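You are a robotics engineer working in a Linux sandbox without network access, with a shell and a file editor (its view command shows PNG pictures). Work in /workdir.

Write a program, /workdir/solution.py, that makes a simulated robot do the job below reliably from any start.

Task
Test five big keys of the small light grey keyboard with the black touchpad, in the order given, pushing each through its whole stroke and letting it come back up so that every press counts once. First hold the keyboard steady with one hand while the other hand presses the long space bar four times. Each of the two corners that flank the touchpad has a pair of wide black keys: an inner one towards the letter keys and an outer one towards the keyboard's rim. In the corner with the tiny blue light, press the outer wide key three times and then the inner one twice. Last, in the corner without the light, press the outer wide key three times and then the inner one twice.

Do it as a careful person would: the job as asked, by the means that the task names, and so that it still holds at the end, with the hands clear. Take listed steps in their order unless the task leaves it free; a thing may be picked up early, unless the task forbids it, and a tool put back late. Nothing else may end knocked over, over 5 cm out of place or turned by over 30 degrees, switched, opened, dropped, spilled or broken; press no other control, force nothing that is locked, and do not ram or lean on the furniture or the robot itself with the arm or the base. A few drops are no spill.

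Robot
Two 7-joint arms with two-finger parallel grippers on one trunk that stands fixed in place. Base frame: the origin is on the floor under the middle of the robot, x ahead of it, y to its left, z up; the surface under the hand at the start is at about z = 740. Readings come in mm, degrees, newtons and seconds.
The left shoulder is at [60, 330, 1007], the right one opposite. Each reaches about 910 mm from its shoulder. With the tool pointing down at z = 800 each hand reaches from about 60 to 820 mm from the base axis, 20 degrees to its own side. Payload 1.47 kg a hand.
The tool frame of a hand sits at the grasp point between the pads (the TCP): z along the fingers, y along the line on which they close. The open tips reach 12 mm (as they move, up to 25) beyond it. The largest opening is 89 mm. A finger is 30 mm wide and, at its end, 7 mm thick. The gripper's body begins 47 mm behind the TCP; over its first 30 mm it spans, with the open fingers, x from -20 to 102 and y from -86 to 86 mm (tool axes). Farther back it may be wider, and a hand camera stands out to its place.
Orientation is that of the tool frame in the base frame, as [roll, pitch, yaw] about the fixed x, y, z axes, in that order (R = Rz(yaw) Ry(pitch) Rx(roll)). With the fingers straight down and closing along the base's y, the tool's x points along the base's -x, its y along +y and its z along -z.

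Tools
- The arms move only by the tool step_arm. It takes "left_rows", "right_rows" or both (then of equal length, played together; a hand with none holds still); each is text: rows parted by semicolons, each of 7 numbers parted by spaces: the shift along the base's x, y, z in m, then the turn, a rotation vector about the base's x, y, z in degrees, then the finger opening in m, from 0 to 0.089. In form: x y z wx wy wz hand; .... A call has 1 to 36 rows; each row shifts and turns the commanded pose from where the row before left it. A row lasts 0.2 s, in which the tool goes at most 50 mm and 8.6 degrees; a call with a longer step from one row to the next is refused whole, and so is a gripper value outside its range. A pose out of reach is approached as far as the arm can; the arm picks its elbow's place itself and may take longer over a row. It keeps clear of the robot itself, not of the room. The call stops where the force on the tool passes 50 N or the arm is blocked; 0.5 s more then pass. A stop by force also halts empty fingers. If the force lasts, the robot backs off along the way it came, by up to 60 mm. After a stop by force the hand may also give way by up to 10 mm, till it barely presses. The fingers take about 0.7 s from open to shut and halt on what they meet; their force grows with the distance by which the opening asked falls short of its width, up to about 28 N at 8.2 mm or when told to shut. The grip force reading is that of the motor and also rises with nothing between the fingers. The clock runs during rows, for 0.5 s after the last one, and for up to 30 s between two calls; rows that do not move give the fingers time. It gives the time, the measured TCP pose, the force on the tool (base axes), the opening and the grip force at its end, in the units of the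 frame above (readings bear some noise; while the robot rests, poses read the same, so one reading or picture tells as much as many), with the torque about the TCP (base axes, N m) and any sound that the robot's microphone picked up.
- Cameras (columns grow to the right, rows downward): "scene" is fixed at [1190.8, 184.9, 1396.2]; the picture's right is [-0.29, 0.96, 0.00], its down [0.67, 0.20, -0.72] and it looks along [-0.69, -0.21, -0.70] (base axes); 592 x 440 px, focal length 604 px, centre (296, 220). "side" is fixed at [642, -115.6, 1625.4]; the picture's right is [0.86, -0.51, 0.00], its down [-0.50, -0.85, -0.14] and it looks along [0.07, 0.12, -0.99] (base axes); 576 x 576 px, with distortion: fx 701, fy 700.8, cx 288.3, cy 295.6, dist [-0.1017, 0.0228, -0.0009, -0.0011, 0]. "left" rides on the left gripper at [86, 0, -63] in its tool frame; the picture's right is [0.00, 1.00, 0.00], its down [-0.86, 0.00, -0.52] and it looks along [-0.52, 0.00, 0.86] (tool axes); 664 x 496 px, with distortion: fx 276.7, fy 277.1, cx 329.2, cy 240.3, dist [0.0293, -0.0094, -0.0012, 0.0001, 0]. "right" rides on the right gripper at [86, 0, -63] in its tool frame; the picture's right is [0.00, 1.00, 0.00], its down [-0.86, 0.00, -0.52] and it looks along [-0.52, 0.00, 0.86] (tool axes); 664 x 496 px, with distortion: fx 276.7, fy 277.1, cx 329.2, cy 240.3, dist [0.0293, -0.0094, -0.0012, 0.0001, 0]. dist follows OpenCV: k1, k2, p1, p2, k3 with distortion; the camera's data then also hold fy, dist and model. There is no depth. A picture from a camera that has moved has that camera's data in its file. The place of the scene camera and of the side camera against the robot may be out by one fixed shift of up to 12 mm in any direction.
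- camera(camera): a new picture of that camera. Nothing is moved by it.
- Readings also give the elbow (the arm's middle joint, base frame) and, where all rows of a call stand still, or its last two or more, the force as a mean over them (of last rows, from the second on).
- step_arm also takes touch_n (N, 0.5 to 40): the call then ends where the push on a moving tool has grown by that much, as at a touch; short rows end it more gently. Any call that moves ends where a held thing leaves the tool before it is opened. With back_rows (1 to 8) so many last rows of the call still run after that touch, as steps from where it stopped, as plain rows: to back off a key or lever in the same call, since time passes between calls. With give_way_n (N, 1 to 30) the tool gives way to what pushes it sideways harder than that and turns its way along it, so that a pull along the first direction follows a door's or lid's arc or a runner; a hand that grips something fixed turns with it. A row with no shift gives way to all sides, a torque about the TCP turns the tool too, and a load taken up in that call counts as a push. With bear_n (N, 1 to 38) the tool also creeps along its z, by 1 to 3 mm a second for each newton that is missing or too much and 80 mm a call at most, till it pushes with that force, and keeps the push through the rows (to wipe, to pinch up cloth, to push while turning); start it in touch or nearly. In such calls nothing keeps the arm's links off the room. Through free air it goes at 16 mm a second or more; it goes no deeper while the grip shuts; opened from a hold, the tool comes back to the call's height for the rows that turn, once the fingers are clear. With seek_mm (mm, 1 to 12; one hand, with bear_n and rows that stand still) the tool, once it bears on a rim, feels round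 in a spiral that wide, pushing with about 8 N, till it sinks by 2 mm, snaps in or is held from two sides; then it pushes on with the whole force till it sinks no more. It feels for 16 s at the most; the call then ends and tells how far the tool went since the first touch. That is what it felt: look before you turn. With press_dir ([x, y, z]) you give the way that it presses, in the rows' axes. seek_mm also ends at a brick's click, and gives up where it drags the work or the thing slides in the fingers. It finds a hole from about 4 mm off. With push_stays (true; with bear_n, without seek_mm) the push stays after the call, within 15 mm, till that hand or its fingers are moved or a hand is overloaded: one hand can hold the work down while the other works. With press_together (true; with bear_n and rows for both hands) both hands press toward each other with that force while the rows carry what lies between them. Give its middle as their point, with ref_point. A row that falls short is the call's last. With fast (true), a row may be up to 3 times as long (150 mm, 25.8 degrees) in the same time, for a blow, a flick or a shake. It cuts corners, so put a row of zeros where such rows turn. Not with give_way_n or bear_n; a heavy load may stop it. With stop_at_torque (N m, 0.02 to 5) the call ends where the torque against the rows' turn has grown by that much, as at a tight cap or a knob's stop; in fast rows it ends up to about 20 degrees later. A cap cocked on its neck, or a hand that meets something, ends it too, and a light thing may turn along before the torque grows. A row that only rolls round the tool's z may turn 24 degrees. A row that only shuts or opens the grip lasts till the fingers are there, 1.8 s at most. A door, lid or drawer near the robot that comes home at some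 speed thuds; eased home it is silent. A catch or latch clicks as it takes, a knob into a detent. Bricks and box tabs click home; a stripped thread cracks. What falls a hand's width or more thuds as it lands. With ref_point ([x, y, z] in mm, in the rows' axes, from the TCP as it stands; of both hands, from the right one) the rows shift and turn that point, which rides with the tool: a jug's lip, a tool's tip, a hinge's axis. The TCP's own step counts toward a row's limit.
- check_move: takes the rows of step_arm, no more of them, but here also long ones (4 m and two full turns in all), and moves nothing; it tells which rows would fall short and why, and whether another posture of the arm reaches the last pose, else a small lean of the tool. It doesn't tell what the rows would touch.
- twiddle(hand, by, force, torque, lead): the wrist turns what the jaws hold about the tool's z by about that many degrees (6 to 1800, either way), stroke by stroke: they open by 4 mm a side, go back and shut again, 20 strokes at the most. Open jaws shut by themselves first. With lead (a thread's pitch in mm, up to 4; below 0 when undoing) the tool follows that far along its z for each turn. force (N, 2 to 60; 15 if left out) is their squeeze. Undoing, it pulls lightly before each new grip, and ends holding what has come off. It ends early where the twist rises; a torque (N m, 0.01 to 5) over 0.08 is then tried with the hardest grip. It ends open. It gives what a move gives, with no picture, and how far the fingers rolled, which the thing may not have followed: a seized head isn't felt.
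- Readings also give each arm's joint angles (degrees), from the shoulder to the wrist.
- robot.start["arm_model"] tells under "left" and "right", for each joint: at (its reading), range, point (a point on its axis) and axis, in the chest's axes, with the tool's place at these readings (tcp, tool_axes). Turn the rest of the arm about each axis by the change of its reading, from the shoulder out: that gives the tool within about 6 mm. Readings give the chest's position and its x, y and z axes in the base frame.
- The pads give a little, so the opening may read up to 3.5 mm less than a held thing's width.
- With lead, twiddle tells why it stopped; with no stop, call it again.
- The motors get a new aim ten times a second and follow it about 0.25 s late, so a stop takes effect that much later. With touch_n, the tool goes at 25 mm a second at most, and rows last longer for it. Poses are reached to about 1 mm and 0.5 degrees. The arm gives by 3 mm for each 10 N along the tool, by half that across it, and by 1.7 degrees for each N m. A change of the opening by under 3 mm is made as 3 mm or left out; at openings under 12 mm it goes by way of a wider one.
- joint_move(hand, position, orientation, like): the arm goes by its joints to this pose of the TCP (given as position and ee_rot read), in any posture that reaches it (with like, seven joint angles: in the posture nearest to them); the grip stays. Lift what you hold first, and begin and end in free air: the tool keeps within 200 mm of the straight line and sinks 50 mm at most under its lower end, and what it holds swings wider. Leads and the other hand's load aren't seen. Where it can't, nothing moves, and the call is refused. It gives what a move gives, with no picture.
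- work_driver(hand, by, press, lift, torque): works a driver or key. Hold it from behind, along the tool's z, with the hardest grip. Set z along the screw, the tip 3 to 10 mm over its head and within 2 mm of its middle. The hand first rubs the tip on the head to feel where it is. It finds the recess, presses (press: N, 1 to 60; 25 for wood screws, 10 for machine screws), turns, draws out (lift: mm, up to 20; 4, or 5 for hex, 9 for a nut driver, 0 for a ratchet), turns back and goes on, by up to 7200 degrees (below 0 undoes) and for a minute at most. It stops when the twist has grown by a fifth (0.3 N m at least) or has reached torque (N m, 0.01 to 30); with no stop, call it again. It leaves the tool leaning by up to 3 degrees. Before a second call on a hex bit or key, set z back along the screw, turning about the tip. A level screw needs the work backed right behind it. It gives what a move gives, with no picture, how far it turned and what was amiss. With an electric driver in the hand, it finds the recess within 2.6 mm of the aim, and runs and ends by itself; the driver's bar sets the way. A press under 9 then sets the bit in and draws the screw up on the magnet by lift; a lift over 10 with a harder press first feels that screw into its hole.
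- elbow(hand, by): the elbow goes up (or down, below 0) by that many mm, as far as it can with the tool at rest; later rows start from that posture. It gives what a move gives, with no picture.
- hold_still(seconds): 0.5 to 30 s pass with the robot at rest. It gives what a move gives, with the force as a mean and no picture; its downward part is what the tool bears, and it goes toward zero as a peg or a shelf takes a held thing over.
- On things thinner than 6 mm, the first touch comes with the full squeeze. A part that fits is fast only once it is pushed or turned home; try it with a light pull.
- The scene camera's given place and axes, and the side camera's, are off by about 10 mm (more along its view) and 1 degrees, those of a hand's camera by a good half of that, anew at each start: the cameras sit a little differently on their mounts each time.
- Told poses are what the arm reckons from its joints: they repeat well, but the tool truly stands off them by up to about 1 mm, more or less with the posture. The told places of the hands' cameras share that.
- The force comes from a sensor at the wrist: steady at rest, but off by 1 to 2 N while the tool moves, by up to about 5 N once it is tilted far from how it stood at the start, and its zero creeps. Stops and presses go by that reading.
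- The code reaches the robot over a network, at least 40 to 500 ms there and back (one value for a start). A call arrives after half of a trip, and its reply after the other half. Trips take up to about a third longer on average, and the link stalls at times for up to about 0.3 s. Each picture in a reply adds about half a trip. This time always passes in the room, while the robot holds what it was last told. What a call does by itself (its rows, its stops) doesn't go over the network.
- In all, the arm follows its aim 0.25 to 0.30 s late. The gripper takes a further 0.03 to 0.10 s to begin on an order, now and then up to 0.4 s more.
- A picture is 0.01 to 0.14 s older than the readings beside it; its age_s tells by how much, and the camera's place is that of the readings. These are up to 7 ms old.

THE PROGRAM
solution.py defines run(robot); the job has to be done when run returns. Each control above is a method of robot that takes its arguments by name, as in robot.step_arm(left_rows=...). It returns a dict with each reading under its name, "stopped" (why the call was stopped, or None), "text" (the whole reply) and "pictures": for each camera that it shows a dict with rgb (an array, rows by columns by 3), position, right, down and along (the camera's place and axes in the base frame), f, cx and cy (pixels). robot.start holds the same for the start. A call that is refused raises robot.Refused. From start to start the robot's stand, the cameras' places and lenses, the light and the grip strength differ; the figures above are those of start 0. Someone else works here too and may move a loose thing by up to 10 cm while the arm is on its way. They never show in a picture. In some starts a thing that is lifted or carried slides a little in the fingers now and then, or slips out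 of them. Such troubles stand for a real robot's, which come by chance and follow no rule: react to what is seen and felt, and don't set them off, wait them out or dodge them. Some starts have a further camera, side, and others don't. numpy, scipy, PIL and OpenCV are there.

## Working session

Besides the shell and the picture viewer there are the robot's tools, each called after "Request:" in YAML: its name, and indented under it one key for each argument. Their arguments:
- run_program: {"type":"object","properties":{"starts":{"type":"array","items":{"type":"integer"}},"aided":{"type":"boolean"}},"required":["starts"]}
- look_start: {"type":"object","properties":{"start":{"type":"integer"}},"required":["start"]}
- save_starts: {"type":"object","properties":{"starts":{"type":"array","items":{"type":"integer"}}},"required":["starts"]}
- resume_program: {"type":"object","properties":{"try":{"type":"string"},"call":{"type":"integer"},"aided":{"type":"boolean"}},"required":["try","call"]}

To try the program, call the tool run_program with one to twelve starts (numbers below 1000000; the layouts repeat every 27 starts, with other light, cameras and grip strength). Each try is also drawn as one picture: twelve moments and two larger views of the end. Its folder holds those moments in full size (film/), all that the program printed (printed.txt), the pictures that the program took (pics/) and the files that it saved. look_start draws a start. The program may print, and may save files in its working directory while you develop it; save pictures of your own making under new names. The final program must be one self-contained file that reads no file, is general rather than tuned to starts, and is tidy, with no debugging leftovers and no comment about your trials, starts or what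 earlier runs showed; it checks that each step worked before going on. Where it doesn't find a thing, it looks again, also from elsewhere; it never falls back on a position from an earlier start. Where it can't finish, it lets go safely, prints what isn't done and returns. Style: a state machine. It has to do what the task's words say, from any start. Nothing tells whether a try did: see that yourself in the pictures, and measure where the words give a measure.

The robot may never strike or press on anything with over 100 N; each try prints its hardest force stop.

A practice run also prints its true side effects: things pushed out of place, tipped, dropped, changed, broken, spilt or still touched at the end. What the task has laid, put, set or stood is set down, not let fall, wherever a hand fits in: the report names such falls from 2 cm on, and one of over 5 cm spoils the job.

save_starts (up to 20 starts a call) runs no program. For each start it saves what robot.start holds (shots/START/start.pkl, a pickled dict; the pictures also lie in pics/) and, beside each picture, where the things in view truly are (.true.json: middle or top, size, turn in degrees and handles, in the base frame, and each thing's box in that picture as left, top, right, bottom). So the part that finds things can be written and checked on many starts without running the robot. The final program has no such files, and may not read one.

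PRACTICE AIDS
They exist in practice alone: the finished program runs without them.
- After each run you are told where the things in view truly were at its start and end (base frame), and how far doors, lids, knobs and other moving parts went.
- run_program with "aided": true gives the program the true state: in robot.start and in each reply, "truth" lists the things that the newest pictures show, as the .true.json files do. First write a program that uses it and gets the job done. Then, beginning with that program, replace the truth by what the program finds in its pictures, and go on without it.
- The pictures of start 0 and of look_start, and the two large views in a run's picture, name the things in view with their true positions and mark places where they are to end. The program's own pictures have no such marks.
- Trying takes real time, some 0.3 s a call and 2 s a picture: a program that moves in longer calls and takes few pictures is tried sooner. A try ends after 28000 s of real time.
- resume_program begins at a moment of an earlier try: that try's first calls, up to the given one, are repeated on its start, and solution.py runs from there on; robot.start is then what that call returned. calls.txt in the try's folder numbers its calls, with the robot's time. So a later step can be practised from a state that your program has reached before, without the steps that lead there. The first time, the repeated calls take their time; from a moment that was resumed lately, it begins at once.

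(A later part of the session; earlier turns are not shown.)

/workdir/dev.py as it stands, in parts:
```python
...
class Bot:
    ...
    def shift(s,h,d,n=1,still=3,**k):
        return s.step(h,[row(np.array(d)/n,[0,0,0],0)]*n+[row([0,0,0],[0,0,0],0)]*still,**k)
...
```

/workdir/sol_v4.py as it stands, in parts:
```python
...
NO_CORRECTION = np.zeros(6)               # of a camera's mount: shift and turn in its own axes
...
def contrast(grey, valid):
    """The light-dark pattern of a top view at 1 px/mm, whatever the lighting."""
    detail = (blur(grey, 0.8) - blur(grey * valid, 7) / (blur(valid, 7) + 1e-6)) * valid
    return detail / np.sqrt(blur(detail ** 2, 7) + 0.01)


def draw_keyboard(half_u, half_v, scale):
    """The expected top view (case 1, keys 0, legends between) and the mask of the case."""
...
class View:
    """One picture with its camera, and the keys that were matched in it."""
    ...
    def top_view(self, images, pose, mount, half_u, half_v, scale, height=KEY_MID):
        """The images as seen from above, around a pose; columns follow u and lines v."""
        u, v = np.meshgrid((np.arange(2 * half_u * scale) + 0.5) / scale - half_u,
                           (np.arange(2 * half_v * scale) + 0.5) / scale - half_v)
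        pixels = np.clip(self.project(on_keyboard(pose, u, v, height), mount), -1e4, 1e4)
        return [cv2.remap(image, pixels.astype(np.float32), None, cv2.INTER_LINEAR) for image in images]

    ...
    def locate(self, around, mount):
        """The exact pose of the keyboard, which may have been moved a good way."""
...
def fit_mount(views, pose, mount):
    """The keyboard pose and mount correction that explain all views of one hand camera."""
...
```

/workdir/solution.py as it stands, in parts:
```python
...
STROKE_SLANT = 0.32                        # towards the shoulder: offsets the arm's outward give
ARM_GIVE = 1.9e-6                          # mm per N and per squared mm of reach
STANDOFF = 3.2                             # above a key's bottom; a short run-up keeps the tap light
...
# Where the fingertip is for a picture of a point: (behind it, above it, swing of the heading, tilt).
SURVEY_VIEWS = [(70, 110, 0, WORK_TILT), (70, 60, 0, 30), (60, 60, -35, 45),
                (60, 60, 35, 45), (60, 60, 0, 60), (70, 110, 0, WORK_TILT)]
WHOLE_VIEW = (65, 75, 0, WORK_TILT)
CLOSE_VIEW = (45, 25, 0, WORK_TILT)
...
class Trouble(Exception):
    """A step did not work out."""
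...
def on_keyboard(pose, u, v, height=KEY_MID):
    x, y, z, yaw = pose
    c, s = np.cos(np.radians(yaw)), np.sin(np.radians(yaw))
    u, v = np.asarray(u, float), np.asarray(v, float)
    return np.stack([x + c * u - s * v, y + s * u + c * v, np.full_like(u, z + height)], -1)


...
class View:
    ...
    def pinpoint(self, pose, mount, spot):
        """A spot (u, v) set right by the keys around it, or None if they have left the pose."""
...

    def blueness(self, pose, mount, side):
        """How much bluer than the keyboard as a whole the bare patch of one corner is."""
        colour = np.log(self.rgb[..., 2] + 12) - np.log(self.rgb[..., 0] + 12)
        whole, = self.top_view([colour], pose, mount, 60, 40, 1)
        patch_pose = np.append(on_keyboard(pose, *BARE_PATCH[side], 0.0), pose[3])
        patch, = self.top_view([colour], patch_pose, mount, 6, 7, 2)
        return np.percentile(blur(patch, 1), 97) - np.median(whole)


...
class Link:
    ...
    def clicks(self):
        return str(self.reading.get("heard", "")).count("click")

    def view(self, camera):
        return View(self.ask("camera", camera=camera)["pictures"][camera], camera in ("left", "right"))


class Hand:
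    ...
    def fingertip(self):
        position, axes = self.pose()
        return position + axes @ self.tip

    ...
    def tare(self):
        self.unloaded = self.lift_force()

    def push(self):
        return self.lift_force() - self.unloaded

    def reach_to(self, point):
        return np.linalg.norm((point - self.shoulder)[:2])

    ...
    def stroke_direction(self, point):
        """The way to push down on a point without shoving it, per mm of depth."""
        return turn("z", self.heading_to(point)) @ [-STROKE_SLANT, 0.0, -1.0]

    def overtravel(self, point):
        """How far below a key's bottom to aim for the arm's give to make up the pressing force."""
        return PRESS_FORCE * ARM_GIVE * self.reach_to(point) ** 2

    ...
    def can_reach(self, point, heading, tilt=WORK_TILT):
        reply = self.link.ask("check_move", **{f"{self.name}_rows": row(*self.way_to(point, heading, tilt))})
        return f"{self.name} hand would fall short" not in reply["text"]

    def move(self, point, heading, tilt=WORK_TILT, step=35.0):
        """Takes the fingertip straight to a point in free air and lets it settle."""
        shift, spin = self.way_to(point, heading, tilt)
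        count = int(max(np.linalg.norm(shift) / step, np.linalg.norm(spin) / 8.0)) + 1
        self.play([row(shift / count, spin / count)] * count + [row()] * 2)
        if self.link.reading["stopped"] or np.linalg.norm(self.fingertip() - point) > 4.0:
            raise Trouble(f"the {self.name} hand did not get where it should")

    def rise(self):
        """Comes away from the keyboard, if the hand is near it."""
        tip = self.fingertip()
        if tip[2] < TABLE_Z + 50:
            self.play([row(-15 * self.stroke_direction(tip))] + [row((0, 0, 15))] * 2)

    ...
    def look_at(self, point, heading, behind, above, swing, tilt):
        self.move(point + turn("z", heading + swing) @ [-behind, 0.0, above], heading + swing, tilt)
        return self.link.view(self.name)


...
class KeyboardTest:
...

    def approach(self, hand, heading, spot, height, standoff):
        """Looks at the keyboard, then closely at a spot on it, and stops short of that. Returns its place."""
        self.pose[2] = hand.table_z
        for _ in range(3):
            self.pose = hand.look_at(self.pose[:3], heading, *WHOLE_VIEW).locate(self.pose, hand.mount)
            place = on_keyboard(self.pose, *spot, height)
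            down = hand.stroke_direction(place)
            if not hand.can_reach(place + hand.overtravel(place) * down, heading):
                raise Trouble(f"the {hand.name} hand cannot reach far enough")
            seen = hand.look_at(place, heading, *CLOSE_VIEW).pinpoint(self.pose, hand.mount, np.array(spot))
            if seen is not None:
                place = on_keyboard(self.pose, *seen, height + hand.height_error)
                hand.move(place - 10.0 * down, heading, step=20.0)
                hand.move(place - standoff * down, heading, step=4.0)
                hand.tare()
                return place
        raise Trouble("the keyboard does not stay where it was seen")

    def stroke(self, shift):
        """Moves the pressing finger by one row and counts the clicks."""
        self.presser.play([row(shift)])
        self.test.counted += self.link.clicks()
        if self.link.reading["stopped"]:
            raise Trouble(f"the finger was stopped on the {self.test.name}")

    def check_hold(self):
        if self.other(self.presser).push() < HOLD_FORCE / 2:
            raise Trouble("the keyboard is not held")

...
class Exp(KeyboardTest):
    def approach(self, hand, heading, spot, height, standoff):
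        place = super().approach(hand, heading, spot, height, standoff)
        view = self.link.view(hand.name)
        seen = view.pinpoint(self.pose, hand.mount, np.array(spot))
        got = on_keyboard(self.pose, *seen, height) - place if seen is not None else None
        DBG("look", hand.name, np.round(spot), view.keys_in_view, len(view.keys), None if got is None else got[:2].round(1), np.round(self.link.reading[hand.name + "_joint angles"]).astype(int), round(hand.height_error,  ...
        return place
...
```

View /workdir/v/standoff.png

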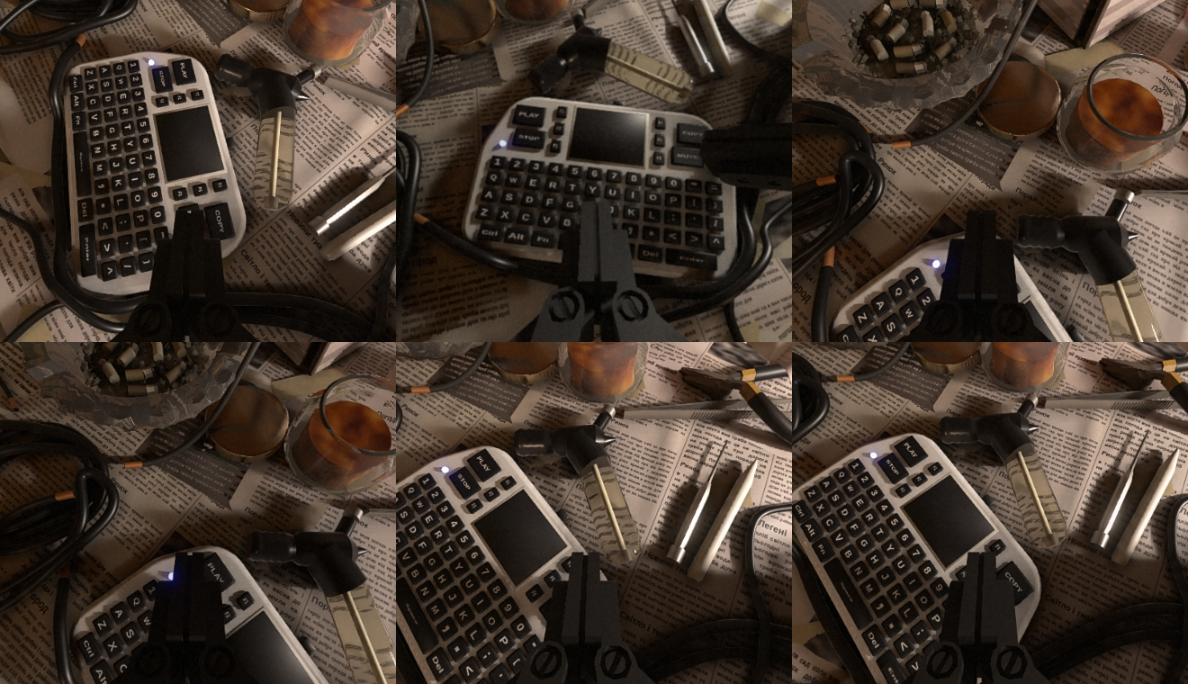

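```bash
cd /workdir && cat > t10.py <<'E'
import glob, json, cv2, numpy as np
from sol_v4 import *
def load(f):
    d=json.load(open(f[:-4]+'.json')); d['rgb']=cv2.imread(f)[...,::-1]; return View(d,True)
def likeness(a,b,pa,pb,mount):
    (g1,c1),(g2,c2)=a.top_view([a.grey,a.clear],pa,mount,80,54,1),b.top_view([b.grey,b.clear],pb,mount,80,54,1)
    valid=np.float32(draw_keyboard(80,54,1)[1]*c1*c2>0.99)
    return cv2.matchTemplate(contrast(g1,valid),contrast(g2,valid)[2:-2,2:-2],cv2.TM_CCORR_NORMED).max(),valid.sum()
rng=np.random.default_rng(0)
for st,pose0 in ((0,(804,-47,740,-124)),(101,(704,-47,740,-124)),(13,(754,3,740,-124))):
    fs=[f for f in sorted(glob.glob(f'runs/021_start{st}/pics/*.png')) if ('left' in f or 'right' in f) and '/000_' not in f]
    cal={}
    for h,ff in (('left',fs[:6]),('right',fs[6:12])):
        pose,mount,views=np.array(pose0,float),NO_CORRECTION,[]
        for f in ff:
            views.append(load(f)); seen=views[-1].locate(pose,mount); pose,mount=fit_mount(views,seen,mount)
        cal[h]=(pose,mount)
    out=[]
    for k in range(12,len(fs),3):
        h='left' if 'left' in fs[k] else 'right'
        w,c,s=[load(f) for f in fs[k:k+3]]
        pose=w.locate(*cal[h]); mount=cal[h][1]
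        sc,n=likeness(c,s,pose,pose,mount)
        neg=[]
        for _ in range(150):
            d=rng.uniform(5,100) if _%2 else rng.uniform(5,25); a=rng.uniform(0,6.28)
            neg.append(likeness(c,s,pose,pose+[d*np.cos(a),d*np.sin(a),0,0],mount)[0])
        out.append(f"{sc:.2f}(n={n:.0f}; moved p95 {np.percentile(neg,95):.2f} max {max(neg):.2f})")
    print(st,'\n  '.join(out))
E
python3 t10.py
```

```text
0 0.87(n=10617; moved p95 0.34 max 0.63)
  0.93(n=10700; moved p95 0.31 max 0.44)
  0.89(n=1205; moved p95 0.41 max 1.00)
  0.89(n=1255; moved p95 0.31 max 0.52)
  0.85(n=9604; moved p95 0.46 max 0.59)
  0.87(n=8970; moved p95 0.34 max 0.62)
101 0.94(n=10376; moved p95 0.40 max 0.50)
  0.93(n=10423; moved p95 0.38 max 0.53)
  0.93(n=862; moved p95 0.44 max 0.85)
  0.96(n=1018; moved p95 0.33 max 0.60)
  0.92(n=9125; moved p95 0.39 max 0.49)
  0.96(n=8627; moved p95 0.37 max 0.56)
13 0.95(n=10724; moved p95 0.41 max 0.49)
  0.94(n=10159; moved p95 0.33 max 0.44)
  0.88(n=2660; moved p95 0.43 max 0.51)
  0.95(n=4112; moved p95 0.42 max 1.00)
  0.93(n=10091; moved p95 0.43 max 0.49)
  0.90(n=9445; moved p95 0.40 max 0.54)
```

```bash
cd /workdir && python3 - <<'E'
s=open('sol_v4.py').read()
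def rep(a,b):
    global s
    assert s.count(a)==1,(a,s.count(a))
    s=s.replace(a,b)
rep('ARM_GIVE = 1.9e-6                          # mm per N and per squared mm of reach','ARM_GIVE = 1.5e-3                          # mm per N and per mm of reach')
rep('ARM_GIVE * self.reach_to(point) ** 2','ARM_GIVE * self.reach_to(point)')
rep('''    def blueness(self''','''    def likeness(self, other, pose, mount):
        """How alike (up to 1) the keyboard's place looks in two views, where both show it."""
        half_u, half_v, slack = 80, 54, 2
        (grey, clear), (other_grey, other_clear) = (
            view.top_view([view.grey, view.clear], pose, mount, half_u, half_v, 1) for view in (self, other))
        valid = np.float32(draw_keyboard(half_u, half_v, 1)[1] * clear * other_clear > 0.99)
        pattern = contrast(other_grey, valid)[slack:-slack, slack:-slack]
        return cv2.matchTemplate(contrast(grey, valid), pattern, cv2.TM_CCORR_NORMED).max()

    def blueness(self''')
a=s.index('    def approach(self'); b=s.index('    def stroke(self')
s=s[:a]+'''    def approach(self, hand, heading, spot, height, standoff):
        """Looks at the keyboard, then closely at a spot on it, and stops short of that. Returns its place.

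        A last picture from there, or a second approach to the same place, shows that nothing has moved.
        """
        self.pose[2], earlier = hand.table_z, np.inf
        for _ in range(4):
            self.pose = hand.look_at(self.pose[:3], heading, *WHOLE_VIEW).locate(self.pose, hand.mount)
            place = on_keyboard(self.pose, *spot, height)
            down = hand.stroke_direction(place)
            if not hand.can_reach(place + hand.overtravel(place) * down, heading):
                raise Trouble(f"the {hand.name} hand cannot reach far enough")
            close = hand.look_at(place, heading, *CLOSE_VIEW)
            seen = close.pinpoint(self.pose, hand.mount, np.array(spot))
            if seen is None:
                continue
            place = on_keyboard(self.pose, *seen, height + hand.height_error)
            hand.move(place - 10.0 * down, heading, step=20.0)
            hand.move(place - standoff * down, heading, step=4.0)
            hand.tare()
            unchanged = close.likeness(self.link.view(hand.name), self.pose, hand.mount) > 0.6
            if unchanged or np.linalg.norm(place - earlier) < 2.0:
                return place
            earlier = place
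            hand.rise()
        raise Trouble("the keyboard does not stay where it was seen")

'''+s[b:]
open('sol_v5.py','w').write(s)
E
sed '/^def run(robot):/,$d' sol_v5.py > solution.py && cat >> solution.py <<'E'
import pickle, dataclasses
MAX_TROUBLES = 20
class Exp(KeyboardTest):
    def __init__(self, robot):
        super().__init__(robot)
        self.tests = [dataclasses.replace(t, presses=25) for t in self.tests for _ in range(1 if t.held else 3)]
        self.log = []
    def stroke(self, shift):
        z0 = self.presser.fingertip()[2]
        try:
            super().stroke(shift)
        finally:
            self.log.append((self.test.name, shift[2], z0, self.presser.fingertip()[2], self.presser.push(), self.link.clicks(), self.link.reading["stopped"]))
print_ = print
def run(robot):
    global print
    print = lambda *a, **k: print_(*a, **k) if k or ": press " not in str(a[0]) else None
    e = Exp(robot)
    try: e.run()
    finally: pickle.dump(e.log, open("log.pkl", "wb"))
E
```

```text
(no output)
```

Request:
run_program:
  starts: [101,6,102,14]
  aided: true

```text
start 101: the program ran to its end; ended at 902 s after 833 calls; force stops 0; side effects: none; picture: runs/022_start101/film.png
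truly, at the start (base frame, mm): mini keyboard middle [704.0, -47.0, 746.0], turned -124.0 degrees; space key middle [672.0, -26.0, 754.0], slid to -0.0 (shut 0.0, open 1.0); play key middle [759.0, -24.0, 754.0], slid to -0.0 (shut 0.0, open 1.0); stop key middle [745.0, -18.0, 754.0], slid to -0.0 (shut 0.0, open 1.0); copy key middle [703.0, -107.0, 754.0], slid to -0.0 (shut 0.0, open 1.0); mute key middle [692.0, -96.0, 754.0], slid to -0.0 (shut 0.0, open 1.0); memory stick middle [515.0, -382.0, 775.0], turned -90.0 degrees; usb hub middle [515.0, -410.0, 749.0], turned -90.0 degrees; fn key middle [688.0, -2.0, 754.0], slid to -0.0 (shut 0.0, open 1.0); alt key middle [696.0, 9.0, 754.0], slid to -0.0 (shut 0.0, open 1.0); ctrl key middle [704.0, 21.0, 754.0], slid to -0.0 (shut 0.0, open 1.0); del key middle [657.0, -49.0, 754.0], slid to -0.0 (shut 0.0, open 1.0); letter c key middle [703.0, 1.0, 754.0], slid to -0.0 (shut 0.0, open 1.0); letter v key middle [696.0, -8.0, 754.0], slid to -0.0 (shut 0.0, open 1.0); letter x key middle [709.0, 10.0, 754.0], slid to -0.0 (shut 0.0, open 1.0); letter b key middle [690.0, -17.0, 754.0], slid to -0.0 (shut 0.0, open 1.0)
truly, at the end (base frame, mm): mini keyboard middle [723.0, -34.0, 746.0], turned -124.0 degrees; space key middle [691.0, -13.0, 754.0], slid to -0.0 (shut 0.0, open 1.0); play key middle [778.0, -11.0, 754.0], slid to -0.0 (shut 0.0, open 1.0); stop key middle [764.0, -5.0, 754.0], slid to -0.0 (shut 0.0, open 1.0); copy key middle [722.0, -94.0, 754.0], slid to -0.0 (shut 0.0, open 1.0); mute key middle [711.0, -83.0, 754.0], slid to -0.0 (shut 0.0, open 1.0); touch screen middle [691.0, -333.0, 765.0], turned -94.0 degrees; memory stick middle [515.0, -382.0, 775.0], turned -90.0 degrees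; reversing camera lead middle [633.0, -127.0, 744.0]; equals key middle [689.0, -86.0, 754.0], slid to -0.0 (shut 0.0, open 1.0); close bracket key middle [681.0, -80.0, 754.0], slid to -0.0 (shut 0.0, open 1.0); slash key middle [673.0, -75.0, 754.0], slid to -0.0 (shut 0.0, open 1.0); plastic trimming stick middle [767.0, -171.0, 744.0], turned -17.0 degrees; up arrow key middle [665.0, -69.0, 754.0], slid to -0.0 (shut 0.0, open 1.0); spare video lead middle [679.0, -82.0, 747.0]; usb hub middle [515.0, -410.0, 749.0], turned -90.0 degrees
truly, parts that move: space key slides from 0 (shut) to 1 (open) mm: -0 at the start, -0 to 1 on the way, -0 at the end; play key slides from 0 (shut) to 1 (open) mm: -0 at the start, -0 to 1 on the way, -0 at the end; stop key slides from 0 (shut) to 1 (open) mm: -0 at the start, -0 to 1 on the way, -0 at the end; copy key slides from 0 (shut) to 1 (open) mm: -0 at the start, -0 to 1 on the way, -0 at the end; mute key slides from 0 (shut) to 1 (open) mm: -0 at the start, -0 to 1 on the way, -0 at the end; fn key slides from 0 (shut) to 1 (open) mm: -0 at the start, -0 to -0 on the way, -0 at the end; alt key slides from 0 (shut) to 1 (open) mm: -0 at the start, -0 to -0 on the way, -0 at the end; ctrl key slides from 0 (shut) to 1 (open) mm: -0 at the start, -0 to -0 on the way, -0 at the end
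All five keys are tested.

start 6: the program ran to its end; ended at 876 s after 833 calls; force stops 0; side effects: none; picture: runs/022_start6/film.png
truly, at the start (base frame, mm): mini keyboard middle [804.0, -47.0, 746.0], turned -124.0 degrees; space key middle [772.0, -26.0, 754.0], slid to -0.0 (shut 0.0, open 1.0); play key middle [859.0, -24.0, 754.0], slid to -0.0 (shut 0.0, open 1.0); stop key middle [845.0, -18.0, 754.0], slid to -0.0 (shut 0.0, open 1.0); copy key middle [803.0, -107.0, 754.0], slid to -0.0 (shut 0.0, open 1.0); mute key middle [792.0, -96.0, 754.0], slid to -0.0 (shut 0.0, open 1.0); memory stick middle [615.0, -382.0, 775.0], turned -90.0 degrees; usb hub middle [615.0, -410.0, 749.0], turned -90.0 degrees; touch screen middle [791.0, -333.0, 765.0], turned -94.0 degrees; reversing camera lead middle [733.0, -127.0, 744.0]; up arrow key middle [746.0, -82.0, 754.0], slid to -0.0 (shut 0.0, open 1.0); slash key middle [754.0, -88.0, 754.0], slid to -0.0 (shut 0.0, open 1.0); close bracket key middle [762.0, -93.0, 754.0], slid to -0.0 (shut 0.0, open 1.0); equals key middle [770.0, -98.0, 754.0], slid to -0.0 (shut 0.0, open 1.0); forward arrow key middle [752.0, -73.0, 754.0], slid to -0.0 (shut 0.0, open 1.0); enter key middle [745.0, -66.0, 754.0], slid to -0.0 (shut 0.0, open 1.0)
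truly, at the end (base frame, mm): mini keyboard middle [816.0, -40.0, 746.0], turned -126.0 degrees; space key middle [785.0, -17.0, 754.0], slid to -0.0 (shut 0.0, open 1.0); play key middle [871.0, -18.0, 754.0], slid to -0.0 (shut 0.0, open 1.0); stop key middle [857.0, -12.0, 754.0], slid to -0.0 (shut 0.0, open 1.0); copy key middle [813.0, -99.0, 754.0], slid to -0.0 (shut 0.0, open 1.0); mute key middle [802.0, -88.0, 754.0], slid to -0.0 (shut 0.0, open 1.0); memory stick middle [615.0, -382.0, 775.0], turned -90.0 degrees; usb hub middle [615.0, -410.0, 749.0], turned -90.0 degrees; reversing camera lead middle [733.0, -127.0, 744.0]; touch screen middle [791.0, -333.0, 765.0], turned -94.0 degrees; up arrow key middle [757.0, -73.0, 754.0], slid to -0.0 (shut 0.0, open 1.0); slash key middle [764.0, -79.0, 754.0], slid to -0.0 (shut 0.0, open 1.0); close bracket key middle [772.0, -84.0, 754.0], slid to -0.0 (shut 0.0, open 1.0); equals key middle [780.0, -90.0, 754.0], slid to -0.0 (shut 0.0, open 1.0); forward arrow key middle [763.0, -64.0, 754.0], slid to -0.0 (shut 0.0, open 1.0); quote key middle [771.0, -69.0, 754.0], slid to -0.0 (shut 0.0, open 1.0)
truly, parts that move: space key slides from 0 (shut) to 1 (open) mm: -0 at the start, -0 to 1 on the way, -0 at the end; play key slides from 0 (shut) to 1 (open) mm: -0 at the start, -0 to 1 on the way, -0 at the end; stop key slides from 0 (shut) to 1 (open) mm: -0 at the start, -0 to 1 on the way, -0 at the end; copy key slides from 0 (shut) to 1 (open) mm: -0 at the start, -0 to 1 on the way, -0 at the end; mute key slides from 0 (shut) to 1 (open) mm: -0 at the start, -0 to 1 on the way, -0 at the end; up arrow key slides from 0 (shut) to 1 (open) mm: -0 at the start, -0 to -0 on the way, -0 at the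 end; slash key slides from 0 (shut) to 1 (open) mm: -0 at the start, -0 to -0 on the way, -0 at the end; close bracket key slides from 0 (shut) to 1 (open) mm: -0 at the start, -0 to -0 on the way, -0 at the end
All five keys are tested.

start 102: the program ran to its end; ended at 714 s after 828 calls; force stops 0; side effects: none; picture: runs/022_start102/film.png
truly, at the start (base frame, mm): mini keyboard middle [754.0, 3.0, 746.0], turned -124.0 degrees; space key middle [722.0, 24.0, 754.0], slid to -0.0 (shut 0.0, open 1.0); play key middle [809.0, 26.0, 754.0], slid to -0.0 (shut 0.0, open 1.0); stop key middle [795.0, 32.0, 754.0], slid to -0.0 (shut 0.0, open 1.0); copy key middle [753.0, -57.0, 754.0], slid to -0.0 (shut 0.0, open 1.0); mute key middle [742.0, -46.0, 754.0], slid to -0.0 (shut 0.0, open 1.0); ctrl key middle [754.0, 71.0, 754.0], slid to -0.0 (shut 0.0, open 1.0); coiled black cable middle [808.0, 153.0, 747.0]; alt key middle [746.0, 59.0, 754.0], slid to -0.0 (shut 0.0, open 1.0); memory stick middle [565.0, -332.0, 775.0], turned -90.0 degrees; letter z key middle [765.0, 70.0, 754.0], slid to -0.0 (shut 0.0, open 1.0); fn key middle [738.0, 48.0, 754.0], slid to -0.0 (shut 0.0, open 1.0); letter x key middle [759.0, 60.0, 754.0], slid to -0.0 (shut 0.0, open 1.0); letter c key middle [753.0, 51.0, 754.0], slid to -0.0 (shut 0.0, open 1.0); letter a key middle [773.0, 64.0, 754.0], slid to -0.0 (shut 0.0, open 1.0); letter v key middle [746.0, 42.0, 754.0], slid to -0.0 (shut 0.0, open 1.0)
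truly, at the end (base frame, mm): mini keyboard middle [767.0, 7.0, 746.0], turned -125.0 degrees; space key middle [736.0, 29.0, 754.0], slid to -0.0 (shut 0.0, open 1.0); play key middle [822.0, 29.0, 754.0], slid to -0.0 (shut 0.0, open 1.0); stop key middle [808.0, 36.0, 754.0], slid to -0.0 (shut 0.0, open 1.0); copy key middle [765.0, -53.0, 754.0], slid to -0.0 (shut 0.0, open 1.0); mute key middle [755.0, -42.0, 754.0], slid to -0.0 (shut 0.0, open 1.0); memory stick middle [565.0, -332.0, 775.0], turned -90.0 degrees; touch screen middle [741.0, -283.0, 765.0], turned -94.0 degrees; usb hub middle [565.0, -360.0, 749.0], turned -90.0 degrees; reversing camera lead middle [683.0, -77.0, 744.0]; coiled black cable middle [808.0, 153.0, 747.0]; ctrl key middle [768.0, 75.0, 754.0], slid to -0.0 (shut 0.0, open 1.0); alt key middle [760.0, 63.0, 754.0], slid to -0.0 (shut 0.0, open 1.0); equals key middle [733.0, -44.0, 754.0], slid to -0.0 (shut 0.0, open 1.0); close bracket key middle [725.0, -39.0, 754.0], slid to -0.0 (shut 0.0, open 1.0); hub cable middle [716.0, -464.0, 747.0]
truly, parts that move: space key slides from 0 (shut) to 1 (open) mm: -0 at the start, -0 to 1 on the way, -0 at the end; play key slides from 0 (shut) to 1 (open) mm: -0 at the start, -0 to 1 on the way, -0 at the end; stop key slides from 0 (shut) to 1 (open) mm: -0 at the start, -0 to 1 on the way, -0 at the end; copy key slides from 0 (shut) to 1 (open) mm: -0 at the start, -0 to 1 on the way, -0 at the end; mute key slides from 0 (shut) to 1 (open) mm: -0 at the start, -0 to 1 on the way, -0 at the end; ctrl key slides from 0 (shut) to 1 (open) mm: -0 at the start, -0 to -0 on the way, -0 at the end; alt key slides from 0 (shut) to 1 (open) mm: -0 at the start, -0 to -0 on the way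, -0 at the end; letter z key slides from 0 (shut) to 1 (open) mm: -0 at the start, -0 to -0 on the way, -0 at the end
All five keys are tested.

start 14: the program ran to its end; ended at 771 s after 833 calls; force stops 0; side effects: none; picture: runs/022_start14/film.png
truly, at the start (base frame, mm): mini keyboard middle [704.0, -47.0, 746.0], turned -124.0 degrees; space key middle [672.0, -26.0, 754.0], slid to -0.0 (shut 0.0, open 1.0); play key middle [759.0, -24.0, 754.0], slid to -0.0 (shut 0.0, open 1.0); stop key middle [745.0, -18.0, 754.0], slid to -0.0 (shut 0.0, open 1.0); copy key middle [703.0, -107.0, 754.0], slid to -0.0 (shut 0.0, open 1.0); mute key middle [692.0, -96.0, 754.0], slid to -0.0 (shut 0.0, open 1.0); memory stick middle [515.0, -382.0, 775.0], turned -90.0 degrees; usb hub middle [515.0, -410.0, 749.0], turned -90.0 degrees; touch screen middle [691.0, -333.0, 765.0], turned -94.0 degrees; reversing camera lead middle [633.0, -127.0, 744.0]; hub cable middle [666.0, -514.0, 747.0]; close bracket key middle [662.0, -93.0, 754.0], slid to -0.0 (shut 0.0, open 1.0); slash key middle [654.0, -88.0, 754.0], slid to -0.0 (shut 0.0, open 1.0); equals key middle [670.0, -98.0, 754.0], slid to -0.0 (shut 0.0, open 1.0); up arrow key middle [646.0, -82.0, 754.0], slid to -0.0 (shut 0.0, open 1.0); screen cable middle [712.0, -484.0, 747.0]
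truly, at the end (base frame, mm): mini keyboard middle [727.0, -35.0, 746.0], turned -123.0 degrees; space key middle [695.0, -14.0, 754.0], slid to -0.0 (shut 0.0, open 1.0); play key middle [781.0, -11.0, 754.0], slid to -0.0 (shut 0.0, open 1.0); stop key middle [767.0, -5.0, 754.0], slid to -0.0 (shut 0.0, open 1.0); copy key middle [727.0, -95.0, 754.0], slid to -0.0 (shut 0.0, open 1.0); mute key middle [716.0, -84.0, 754.0], slid to -0.0 (shut 0.0, open 1.0); touch screen middle [691.0, -333.0, 765.0], turned -94.0 degrees; memory stick middle [515.0, -382.0, 775.0], turned -90.0 degrees; reversing camera lead middle [633.0, -127.0, 744.0]; equals key middle [694.0, -87.0, 754.0], slid to -0.0 (shut 0.0, open 1.0); close bracket key middle [685.0, -82.0, 754.0], slid to -0.0 (shut 0.0, open 1.0); slash key middle [677.0, -76.0, 754.0], slid to -0.0 (shut 0.0, open 1.0); plastic trimming stick middle [767.0, -171.0, 744.0], turned -17.0 degrees; up arrow key middle [669.0, -71.0, 754.0], slid to -0.0 (shut 0.0, open 1.0); spare video lead middle [679.0, -82.0, 747.0]; usb hub middle [515.0, -410.0, 749.0], turned -90.0 degrees
truly, parts that move: space key slides from 0 (shut) to 1 (open) mm: -0 at the start, -0 to 1 on the way, -0 at the end; play key slides from 0 (shut) to 1 (open) mm: -0 at the start, -0 to 1 on the way, -0 at the end; stop key slides from 0 (shut) to 1 (open) mm: -0 at the start, -0 to 1 on the way, -0 at the end; copy key slides from 0 (shut) to 1 (open) mm: -0 at the start, -0 to 1 on the way, -0 at the end; mute key slides from 0 (shut) to 1 (open) mm: -0 at the start, -0 to 1 on the way, -0 at the end; close bracket key slides from 0 (shut) to 1 (open) mm: -0 at the start, -0 to -0 on the way, -0 at the end; slash key slides from 0 (shut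) to 1 (open) mm: -0 at the start, -0 to -0 on the way, -0 at the end; equals key slides from 0 (shut) to 1 (open) mm: -0 at the start, -0 to -0 on the way, -0 at the end
All five keys are tested.
```

```bash
cd /workdir && python3 - <<'E'
import pickle, numpy as np, collections
np.set_printoptions(precision=1,suppress=True,linewidth=170)
for st in (101,6,102,14):
    L=pickle.load(open(f'runs/022_start{st}/log.pkl','rb'))
    D=[x for x in L if x[1]<-4]; X=[x for x in L if -4<x[1]<0]; U=[x for x in L if x[1]>0]
    print(st,'down',len(D),dict(collections.Counter(x[5] for x in D)),'extra',len(X),sum(x[5] for x in X),'up clicks',sum(x[5] for x in U),'stops',sum(bool(x[6]) for x in L),
      'runup',np.percentile([x[2]-x[3] for x in D],[0,1,50,99,100]),'F',np.percentile([x[4] for x in D],[0,50,100]),'lift',np.percentile([x[3]-x[2] for x in U],[0,1]),'Fup max %.1f'%max(x[4] for x in U))
E
```

```text
101 down 325 {1: 325} extra 0 0 up clicks 0 stops 0 runup [1.2 1.6 3.2 4.7 5.2] F [ 6.7  8.6 11. ] lift [1.5 1.6] Fup max 0.7
6 down 325 {1: 325} extra 0 0 up clicks 0 stops 0 runup [1.2 1.5 3.3 4.7 5.5] F [ 6.2  7.9 10.5] lift [1.4 1.7] Fup max 0.7
102 down 325 {1: 325} extra 0 0 up clicks 0 stops 0 runup [1.  1.6 3.3 4.8 4.9] F [ 6.7  8.2 10.4] lift [1.3 1.8] Fup max 0.7
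14 down 325 {1: 325} extra 0 0 up clicks 0 stops 0 runup [1.7 2.  3.2 4.5 4.6] F [ 6.3  8.5 10.7] lift [1.7 2.1] Fup max 1.0
```

```bash
cd /workdir && sed '/^def run(robot):/,$d' sol_v5.py > solution.py && cat >> solution.py <<'E'
rng = np.random.default_rng()
MAX_TROUBLES = 8
def jolt(size):
    a = rng.uniform(0, 6.28)
    return np.array([size * np.cos(a), size * np.sin(a), 0, rng.uniform(-15, 15)])
real_likeness = View.likeness
View.likeness = lambda *a: 0.0 if rng.random() < 0.4 else real_likeness(*a)
class Exp(KeyboardTest):
    def __init__(self, robot):
        super().__init__(robot)
        self.cameras = []
        self.n = 0
        self.fail_at = (int(rng.choice([3, 5])), int(rng.choice([12, 15, 18])))
    def survey(self, hand):
        d = jolt(100 if self.troubles < 1 else 50); self.pose = self.pose + d
        try: super().survey(hand)
        except Trouble: print("jolt was", d.round()); raise
    def approach(self, *a, **k):
        d = jolt(100 if rng.random() < 0.6 else 40); self.pose = self.pose + d
        try: return super().approach(*a, **k)
        except Trouble: print("jolt was", d.round()); raise
    def stroke(self, shift):
        super().stroke(shift)
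        self.n += 1
        if self.n in self.fail_at: raise Trouble("injected")
print_ = print
def run(robot):
    global print
    print = lambda *a, **k: print_(*a, **k) if k or ": press " not in str(a[0]) else None
    Exp(robot).run()
E
```

```text
(no output)
```

Request:
run_program:
  starts: [0,103,104]
  aided: true

```text
start 0: the program ran to its end; ended at 536 s after 360 calls; force stops 0; side effects: none; picture: runs/023_start0/film.png
truly, at the start (base frame, mm): mini keyboard middle [804.0, -47.0, 746.0], turned -124.0 degrees; space key middle [772.0, -26.0, 754.0], slid to -0.0 (shut 0.0, open 1.0); play key middle [859.0, -24.0, 754.0], slid to -0.0 (shut 0.0, open 1.0); stop key middle [845.0, -18.0, 754.0], slid to -0.0 (shut 0.0, open 1.0); copy key middle [803.0, -107.0, 754.0], slid to -0.0 (shut 0.0, open 1.0); mute key middle [792.0, -96.0, 754.0], slid to -0.0 (shut 0.0, open 1.0); memory stick middle [615.0, -382.0, 775.0], turned -90.0 degrees; usb hub middle [615.0, -410.0, 749.0], turned -90.0 degrees; reversing camera lead middle [733.0, -127.0, 744.0]; up arrow key middle [746.0, -82.0, 754.0], slid to -0.0 (shut 0.0, open 1.0); slash key middle [754.0, -88.0, 754.0], slid to -0.0 (shut 0.0, open 1.0); touch screen middle [791.0, -333.0, 765.0], turned -94.0 degrees; close bracket key middle [762.0, -93.0, 754.0], slid to -0.0 (shut 0.0, open 1.0); enter key middle [745.0, -66.0, 754.0], slid to -0.0 (shut 0.0, open 1.0); forward arrow key middle [752.0, -73.0, 754.0], slid to -0.0 (shut 0.0, open 1.0); equals key middle [770.0, -98.0, 754.0], slid to -0.0 (shut 0.0, open 1.0)
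truly, at the end (base frame, mm): mini keyboard middle [804.0, -47.0, 746.0], turned -124.0 degrees; space key middle [773.0, -25.0, 754.0], slid to -0.0 (shut 0.0, open 1.0); play key middle [859.0, -24.0, 754.0], slid to -0.0 (shut 0.0, open 1.0); stop key middle [845.0, -18.0, 754.0], slid to -0.0 (shut 0.0, open 1.0); copy key middle [803.0, -107.0, 754.0], slid to -0.0 (shut 0.0, open 1.0); mute key middle [793.0, -96.0, 754.0], slid to -0.0 (shut 0.0, open 1.0); memory stick middle [615.0, -382.0, 775.0], turned -90.0 degrees; usb hub middle [615.0, -410.0, 749.0], turned -90.0 degrees; reversing camera lead middle [733.0, -127.0, 744.0]; touch screen middle [791.0, -333.0, 765.0], turned -94.0 degrees; up arrow key middle [746.0, -82.0, 754.0], slid to -0.0 (shut 0.0, open 1.0); slash key middle [754.0, -87.0, 754.0], slid to -0.0 (shut 0.0, open 1.0); close bracket key middle [762.0, -93.0, 754.0], slid to -0.0 (shut 0.0, open 1.0); equals key middle [770.0, -98.0, 754.0], slid to -0.0 (shut 0.0, open 1.0); forward arrow key middle [753.0, -73.0, 754.0], slid to -0.0 (shut 0.0, open 1.0); enter key middle [745.0, -66.0, 754.0], slid to -0.0 (shut 0.0, open 1.0)
truly, parts that move: space key slides from 0 (shut) to 1 (open) mm: -0 at the start, -0 to 1 on the way, -0 at the end; play key slides from 0 (shut) to 1 (open) mm: -0 at the start, -0 to 1 on the way, -0 at the end; stop key slides from 0 (shut) to 1 (open) mm: -0 at the start, -0 to 1 on the way, -0 at the end; copy key slides from 0 (shut) to 1 (open) mm: -0 at the start, -0 to 1 on the way, -0 at the end; mute key slides from 0 (shut) to 1 (open) mm: -0 at the start, -0 to 1 on the way, -0 at the end; up arrow key slides from 0 (shut) to 1 (open) mm: -0 at the start, -0 to -0 on the way, -0 at the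 end; slash key slides from 0 (shut) to 1 (open) mm: -0 at the start, -0 to -0 on the way, -0 at the end; close bracket key slides from 0 (shut) to 1 (open) mm: -0 at the start, -0 to -0 on the way, -0 at the end
press: injected
jolt was [28. 41.  0. 10.]
calibrate: the keyboard does not show where it was expected
jolt was [99. 11.  0.  9.]
aim: the keyboard does not show where it was expected
press: injected
jolt was [35. 36.  0. -0.]
calibrate: the keyboard does not show where it was expected
All five keys are tested.

start 103: the program ran to its end; ended at 366 s after 257 calls; force stops 0; side effects: none; picture: runs/023_start103/film.png
truly, at the start (base frame, mm): mini keyboard middle [704.0, -47.0, 746.0], turned -124.0 degrees; space key middle [672.0, -26.0, 754.0], slid to -0.0 (shut 0.0, open 1.0); play key middle [759.0, -24.0, 754.0], slid to -0.0 (shut 0.0, open 1.0); stop key middle [745.0, -18.0, 754.0], slid to -0.0 (shut 0.0, open 1.0); copy key middle [703.0, -107.0, 754.0], slid to -0.0 (shut 0.0, open 1.0); mute key middle [692.0, -96.0, 754.0], slid to -0.0 (shut 0.0, open 1.0); ctrl key middle [704.0, 21.0, 754.0], slid to -0.0 (shut 0.0, open 1.0); alt key middle [696.0, 9.0, 754.0], slid to -0.0 (shut 0.0, open 1.0); fn key middle [688.0, -2.0, 754.0], slid to -0.0 (shut 0.0, open 1.0); letter x key middle [709.0, 10.0, 754.0], slid to -0.0 (shut 0.0, open 1.0); letter z key middle [715.0, 20.0, 754.0], slid to -0.0 (shut 0.0, open 1.0); letter c key middle [703.0, 1.0, 754.0], slid to -0.0 (shut 0.0, open 1.0); letter v key middle [696.0, -8.0, 754.0], slid to -0.0 (shut 0.0, open 1.0); del key middle [657.0, -49.0, 754.0], slid to -0.0 (shut 0.0, open 1.0); letter b key middle [690.0, -17.0, 754.0], slid to -0.0 (shut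 0.0, open 1.0); letter n key middle [684.0, -27.0, 754.0], slid to -0.0 (shut 0.0, open 1.0)
truly, at the end (base frame, mm): mini keyboard middle [705.0, -47.0, 746.0], turned -124.0 degrees; space key middle [673.0, -25.0, 754.0], slid to -0.0 (shut 0.0, open 1.0); play key middle [760.0, -24.0, 754.0], slid to -0.0 (shut 0.0, open 1.0); stop key middle [746.0, -18.0, 754.0], slid to -0.0 (shut 0.0, open 1.0); copy key middle [704.0, -106.0, 754.0], slid to -0.0 (shut 0.0, open 1.0); mute key middle [693.0, -96.0, 754.0], slid to -0.0 (shut 0.0, open 1.0); touch screen middle [691.0, -333.0, 765.0], turned -94.0 degrees; memory stick middle [515.0, -382.0, 775.0], turned -90.0 degrees; reversing camera lead middle [633.0, -127.0, 744.0]; equals key middle [671.0, -98.0, 754.0], slid to -0.0 (shut 0.0, open 1.0); close bracket key middle [663.0, -93.0, 754.0], slid to -0.0 (shut 0.0, open 1.0); slash key middle [655.0, -87.0, 754.0], slid to -0.0 (shut 0.0, open 1.0); up arrow key middle [647.0, -82.0, 754.0], slid to -0.0 (shut 0.0, open 1.0); minus key middle [677.0, -89.0, 754.0], slid to -0.0 (shut 0.0, open 1.0); open bracket key middle [669.0, -83.0, 754.0], slid to -0.0 (shut 0.0, open 1.0); quote key middle [661.0, -78.0, 754.0], slid to -0.0 (shut 0.0, open 1.0)
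truly, parts that move: space key slides from 0 (shut) to 1 (open) mm: -0 at the start, -0 to 1 on the way, -0 at the end; play key slides from 0 (shut) to 1 (open) mm: -0 at the start, -0 to 1 on the way, -0 at the end; stop key slides from 0 (shut) to 1 (open) mm: -0 at the start, -0 to 1 on the way, -0 at the end; copy key slides from 0 (shut) to 1 (open) mm: -0 at the start, -0 to 1 on the way, -0 at the end; mute key slides from 0 (shut) to 1 (open) mm: -0 at the start, -0 to 1 on the way, -0 at the end; ctrl key slides from 0 (shut) to 1 (open) mm: -0 at the start, -0 to -0 on the way, -0 at the end; alt key slides from 0 (shut) to 1 (open) mm: -0 at the start, -0 to -0 on the way, -0 at the end; fn key slides from 0 (shut) to 1 (open) mm: -0 at the start, -0 to -0 on the way, -0 at the end
jolt was [ 95. -31.   0.   5.]
calibrate: the keyboard does not show where it was expected
press: injected
press: injected
All five keys are tested.

start 104: the program ran to its end; ended at 401 s after 283 calls; force stops 1, the hardest at 50 N; side effects: none; picture: runs/023_start104/film.png
truly, at the start (base frame, mm): mini keyboard middle [754.0, 3.0, 746.0], turned -124.0 degrees; space key middle [722.0, 24.0, 754.0], slid to -0.0 (shut 0.0, open 1.0); play key middle [809.0, 26.0, 754.0], slid to -0.0 (shut 0.0, open 1.0); stop key middle [795.0, 32.0, 754.0], slid to -0.0 (shut 0.0, open 1.0); copy key middle [753.0, -57.0, 754.0], slid to -0.0 (shut 0.0, open 1.0); mute key middle [742.0, -46.0, 754.0], slid to -0.0 (shut 0.0, open 1.0); memory stick middle [565.0, -332.0, 775.0], turned -90.0 degrees; usb hub middle [565.0, -360.0, 749.0], turned -90.0 degrees; reversing camera lead middle [683.0, -77.0, 744.0]; up arrow key middle [696.0, -32.0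, 754.0], slid to -0.0 (shut 0.0, open 1.0); slash key middle [704.0, -38.0, 754.0], slid to -0.0 (shut 0.0, open 1.0); touch screen middle [741.0, -283.0, 765.0], turned -94.0 degrees; enter key middle [695.0, -16.0, 754.0], slid to -0.0 (shut 0.0, open 1.0); close bracket key middle [712.0, -43.0, 754.0], slid to -0.0 (shut 0.0, open 1.0); forward arrow key middle [702.0, -23.0, 754.0], slid to -0.0 (shut 0.0, open 1.0); equals key middle [720.0, -48.0, 754.0], slid to -0.0 (shut 0.0, open 1.0)
truly, at the end (base frame, mm): mini keyboard middle [756.0, 1.0, 746.0], turned -124.0 degrees; space key middle [724.0, 23.0, 754.0], slid to -0.0 (shut 0.0, open 1.0); play key middle [810.0, 25.0, 754.0], slid to -0.0 (shut 0.0, open 1.0); stop key middle [796.0, 31.0, 754.0], slid to -0.0 (shut 0.0, open 1.0); copy key middle [755.0, -58.0, 754.0], slid to -0.0 (shut 0.0, open 1.0); mute key middle [744.0, -47.0, 754.0], slid to -0.0 (shut 0.0, open 1.0); memory stick middle [565.0, -332.0, 775.0], turned -90.0 degrees; touch screen middle [741.0, -283.0, 765.0], turned -94.0 degrees; usb hub middle [565.0, -360.0, 749.0], turned -90.0 degrees; reversing camera lead middle [683.0, -77.0, 744.0]; coiled black cable middle [808.0, 153.0, 747.0]; equals key middle [722.0, -50.0, 754.0], slid to -0.0 (shut 0.0, open 1.0); close bracket key middle [714.0, -45.0, 754.0], slid to -0.0 (shut 0.0, open 1.0); slash key middle [706.0, -39.0, 754.0], slid to -0.0 (shut 0.0, open 1.0); up arrow key middle [698.0, -34.0, 754.0], slid to -0.0 (shut 0.0, open 1.0); ctrl key middle [755.0, 69.0, 754.0], slid to -0.0 (shut 0.0, open 1.0)
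truly, parts that move: space key slides from 0 (shut) to 1 (open) mm: -0 at the start, -0 to 1 on the way, -0 at the end; play key slides from 0 (shut) to 1 (open) mm: -0 at the start, -0 to 1 on the way, -0 at the end; stop key slides from 0 (shut) to 1 (open) mm: -0 at the start, -0 to 1 on the way, -0 at the end; copy key slides from 0 (shut) to 1 (open) mm: -0 at the start, -0 to 1 on the way, -0 at the end; mute key slides from 0 (shut) to 1 (open) mm: -0 at the start, -0 to 1 on the way, -0 at the end; up arrow key slides from 0 (shut) to 1 (open) mm: -0 at the start, -0 to -0 on the way, -0 at the end; slash key slides from 0 (shut) to 1 (open) mm: -0 at the start, -0 to -0 on the way, -0 at the end; enter key slides from 0 (shut) to 1 (open) mm: -0 at the start, -0 to -0 on the way, -0 at the end
press: injected
jolt was [-18. -98.   0.  -1.]
aim: the left hand did not get where it should
press: injected
All five keys are tested.
```

```bash
cd /workdir && sed 's/^SURVEY_VIEWS = \[(70, 110, 0, WORK_TILT), (70, 60, 0, 30)/SURVEY_VIEWS = [(110, 110, 0, WORK_TILT), (70, 60, 0, 30)/' sol_v5.py > solution.py && cp solution.py sol_v6.py && diff sol_v5.py solution.py; grep -n -i "dbg\|open(\|pickle\|truth\|start [0-9]" solution.py; awk 'length>120' solution.py; python3 -c "import ast,sys; ast.parse(open('solution.py').read())"; sed -n 1,64p solution.py
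```

```text
54c54
< SURVEY_VIEWS = [(70, 110, 0, WORK_TILT), (70, 60, 0, 30), (60, 60, -35, 45),
---
> SURVEY_VIEWS = [(110, 110, 0, WORK_TILT), (70, 60, 0, 30), (60, 60, -35, 45),
"""Tests five keys of a mini keyboard with two arms.

The fixed cameras find the keyboard roughly. Each hand then views it from several
sides, which calibrates its camera, and looks again before every key. Keys are pressed
with the edge of the shut, forward-leaning fingers, and every press is checked by its
click and by the force at the end of the stroke.

Lengths are in mm, angles in degrees, forces in N. A keyboard pose is (x, y, z, yaw) of
the middle of its underside. On the keyboard, u runs along the rows of keys and v from
the space bar towards the touchpad.
"""
from dataclasses import dataclass

import cv2
import numpy as np
from scipy.optimize import least_squares
from scipy.spatial.transform import Rotation

# ---------------------------------------------------------------- the keyboard

TABLE_Z = 740.0
CASE_TOP = 13.0
KEY_MID = 14.2     # height of the keys' outlines, as a camera sees them
KEY_BOTTOM = 13.5  # height of a fingertip that has pushed a key right down
KEY_TRAVEL = 1.0

# Keys as (u, v, width, depth); corners are told apart by the sign of u.
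SPACE_BAR = (0.0, -38.3, 39.0, 7.0)
OUTER_KEY = {side: (50.0 * side, 32.7, 18.0, 13.0) for side in (-1, 1)}
INNER_KEY = {side: (47.0 * side, 17.6, 18.0, 10.5) for side in (-1, 1)}
KEYS = np.array(
    [(-61.6 + 11.2 * i, 0.3 - 9.6 * j, 8.6, 7.0) for i in range(12) for j in range(4)]
    + [(u, -38.3, w, 7.0) for u, w in ((-56, 11), (-42, 11), (-28, 11), (28, 12), (48.7, 25))]
    + [(31.0 * side, v, 6.0, 8.0) for side in (-1, 1) for v in (14.5, 26.0, 37.5)]
    + [SPACE_BAR, *OUTER_KEY.values(), *INNER_KEY.values()])
TOUCHPAD = (0.0, 25.5, 45.0, 34.0)
OUTLINE = np.array([(-70, -45), (70, -45), (72, 10), (60, 44), (-60, 44), (-72, 10)], float)
BARE_PATCH = {side: (64.0 * side, 14.0) for side in (-1, 1)}  # beside the inner keys; one has the light

# ---------------------------------------------------------------- the hands

FINGERTIP = np.array([-14.7, 0.0, 24.0])   # lower edge of the shut fingers' end, tool frame
NOSE = np.array([14.7, 0.0, 23.0])         # its upper edge, which the hand camera sees
TIP_HALF_WIDTH = 6.3
WORK_TILT = 50.0                           # of the fingers, forward from straight down
READY_JOINTS = [10, 3, 0, 147, 0, -24, 0]  # elbow up, camera on top, wrist not wound
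STROKE_SLANT = 0.32                        # towards the shoulder: offsets the arm's outward give
ARM_GIVE = 1.5e-3                          # mm per N and per mm of reach
STANDOFF = 3.2                             # above a key's bottom; a short run-up keeps the tap light
PRESS_FORCE, BOTTOM_FORCE, FREE_FORCE = 8.5, 6.0, 2.5
HOLD_FORCE = 9.0

# Where the fingertip is for a picture of a point: (behind it, above it, swing of the heading, tilt).
SURVEY_VIEWS = [(110, 110, 0, WORK_TILT), (70, 60, 0, 30), (60, 60, -35, 45),
                (60, 60, 35, 45), (60, 60, 0, 60), (70, 110, 0, WORK_TILT)]
WHOLE_VIEW = (65, 75, 0, WORK_TILT)
CLOSE_VIEW = (45, 25, 0, WORK_TILT)

WORKSPACE = np.array([700.0, 0.0, TABLE_Z, 0.0])
NO_CORRECTION = np.zeros(6)               # of a camera's mount: shift and turn in its own axes
MOUNT_SPREAD = np.array([5.0, 5.0, 5.0, 0.7, 0.7, 0.7])
MAX_TROUBLES = 6
```

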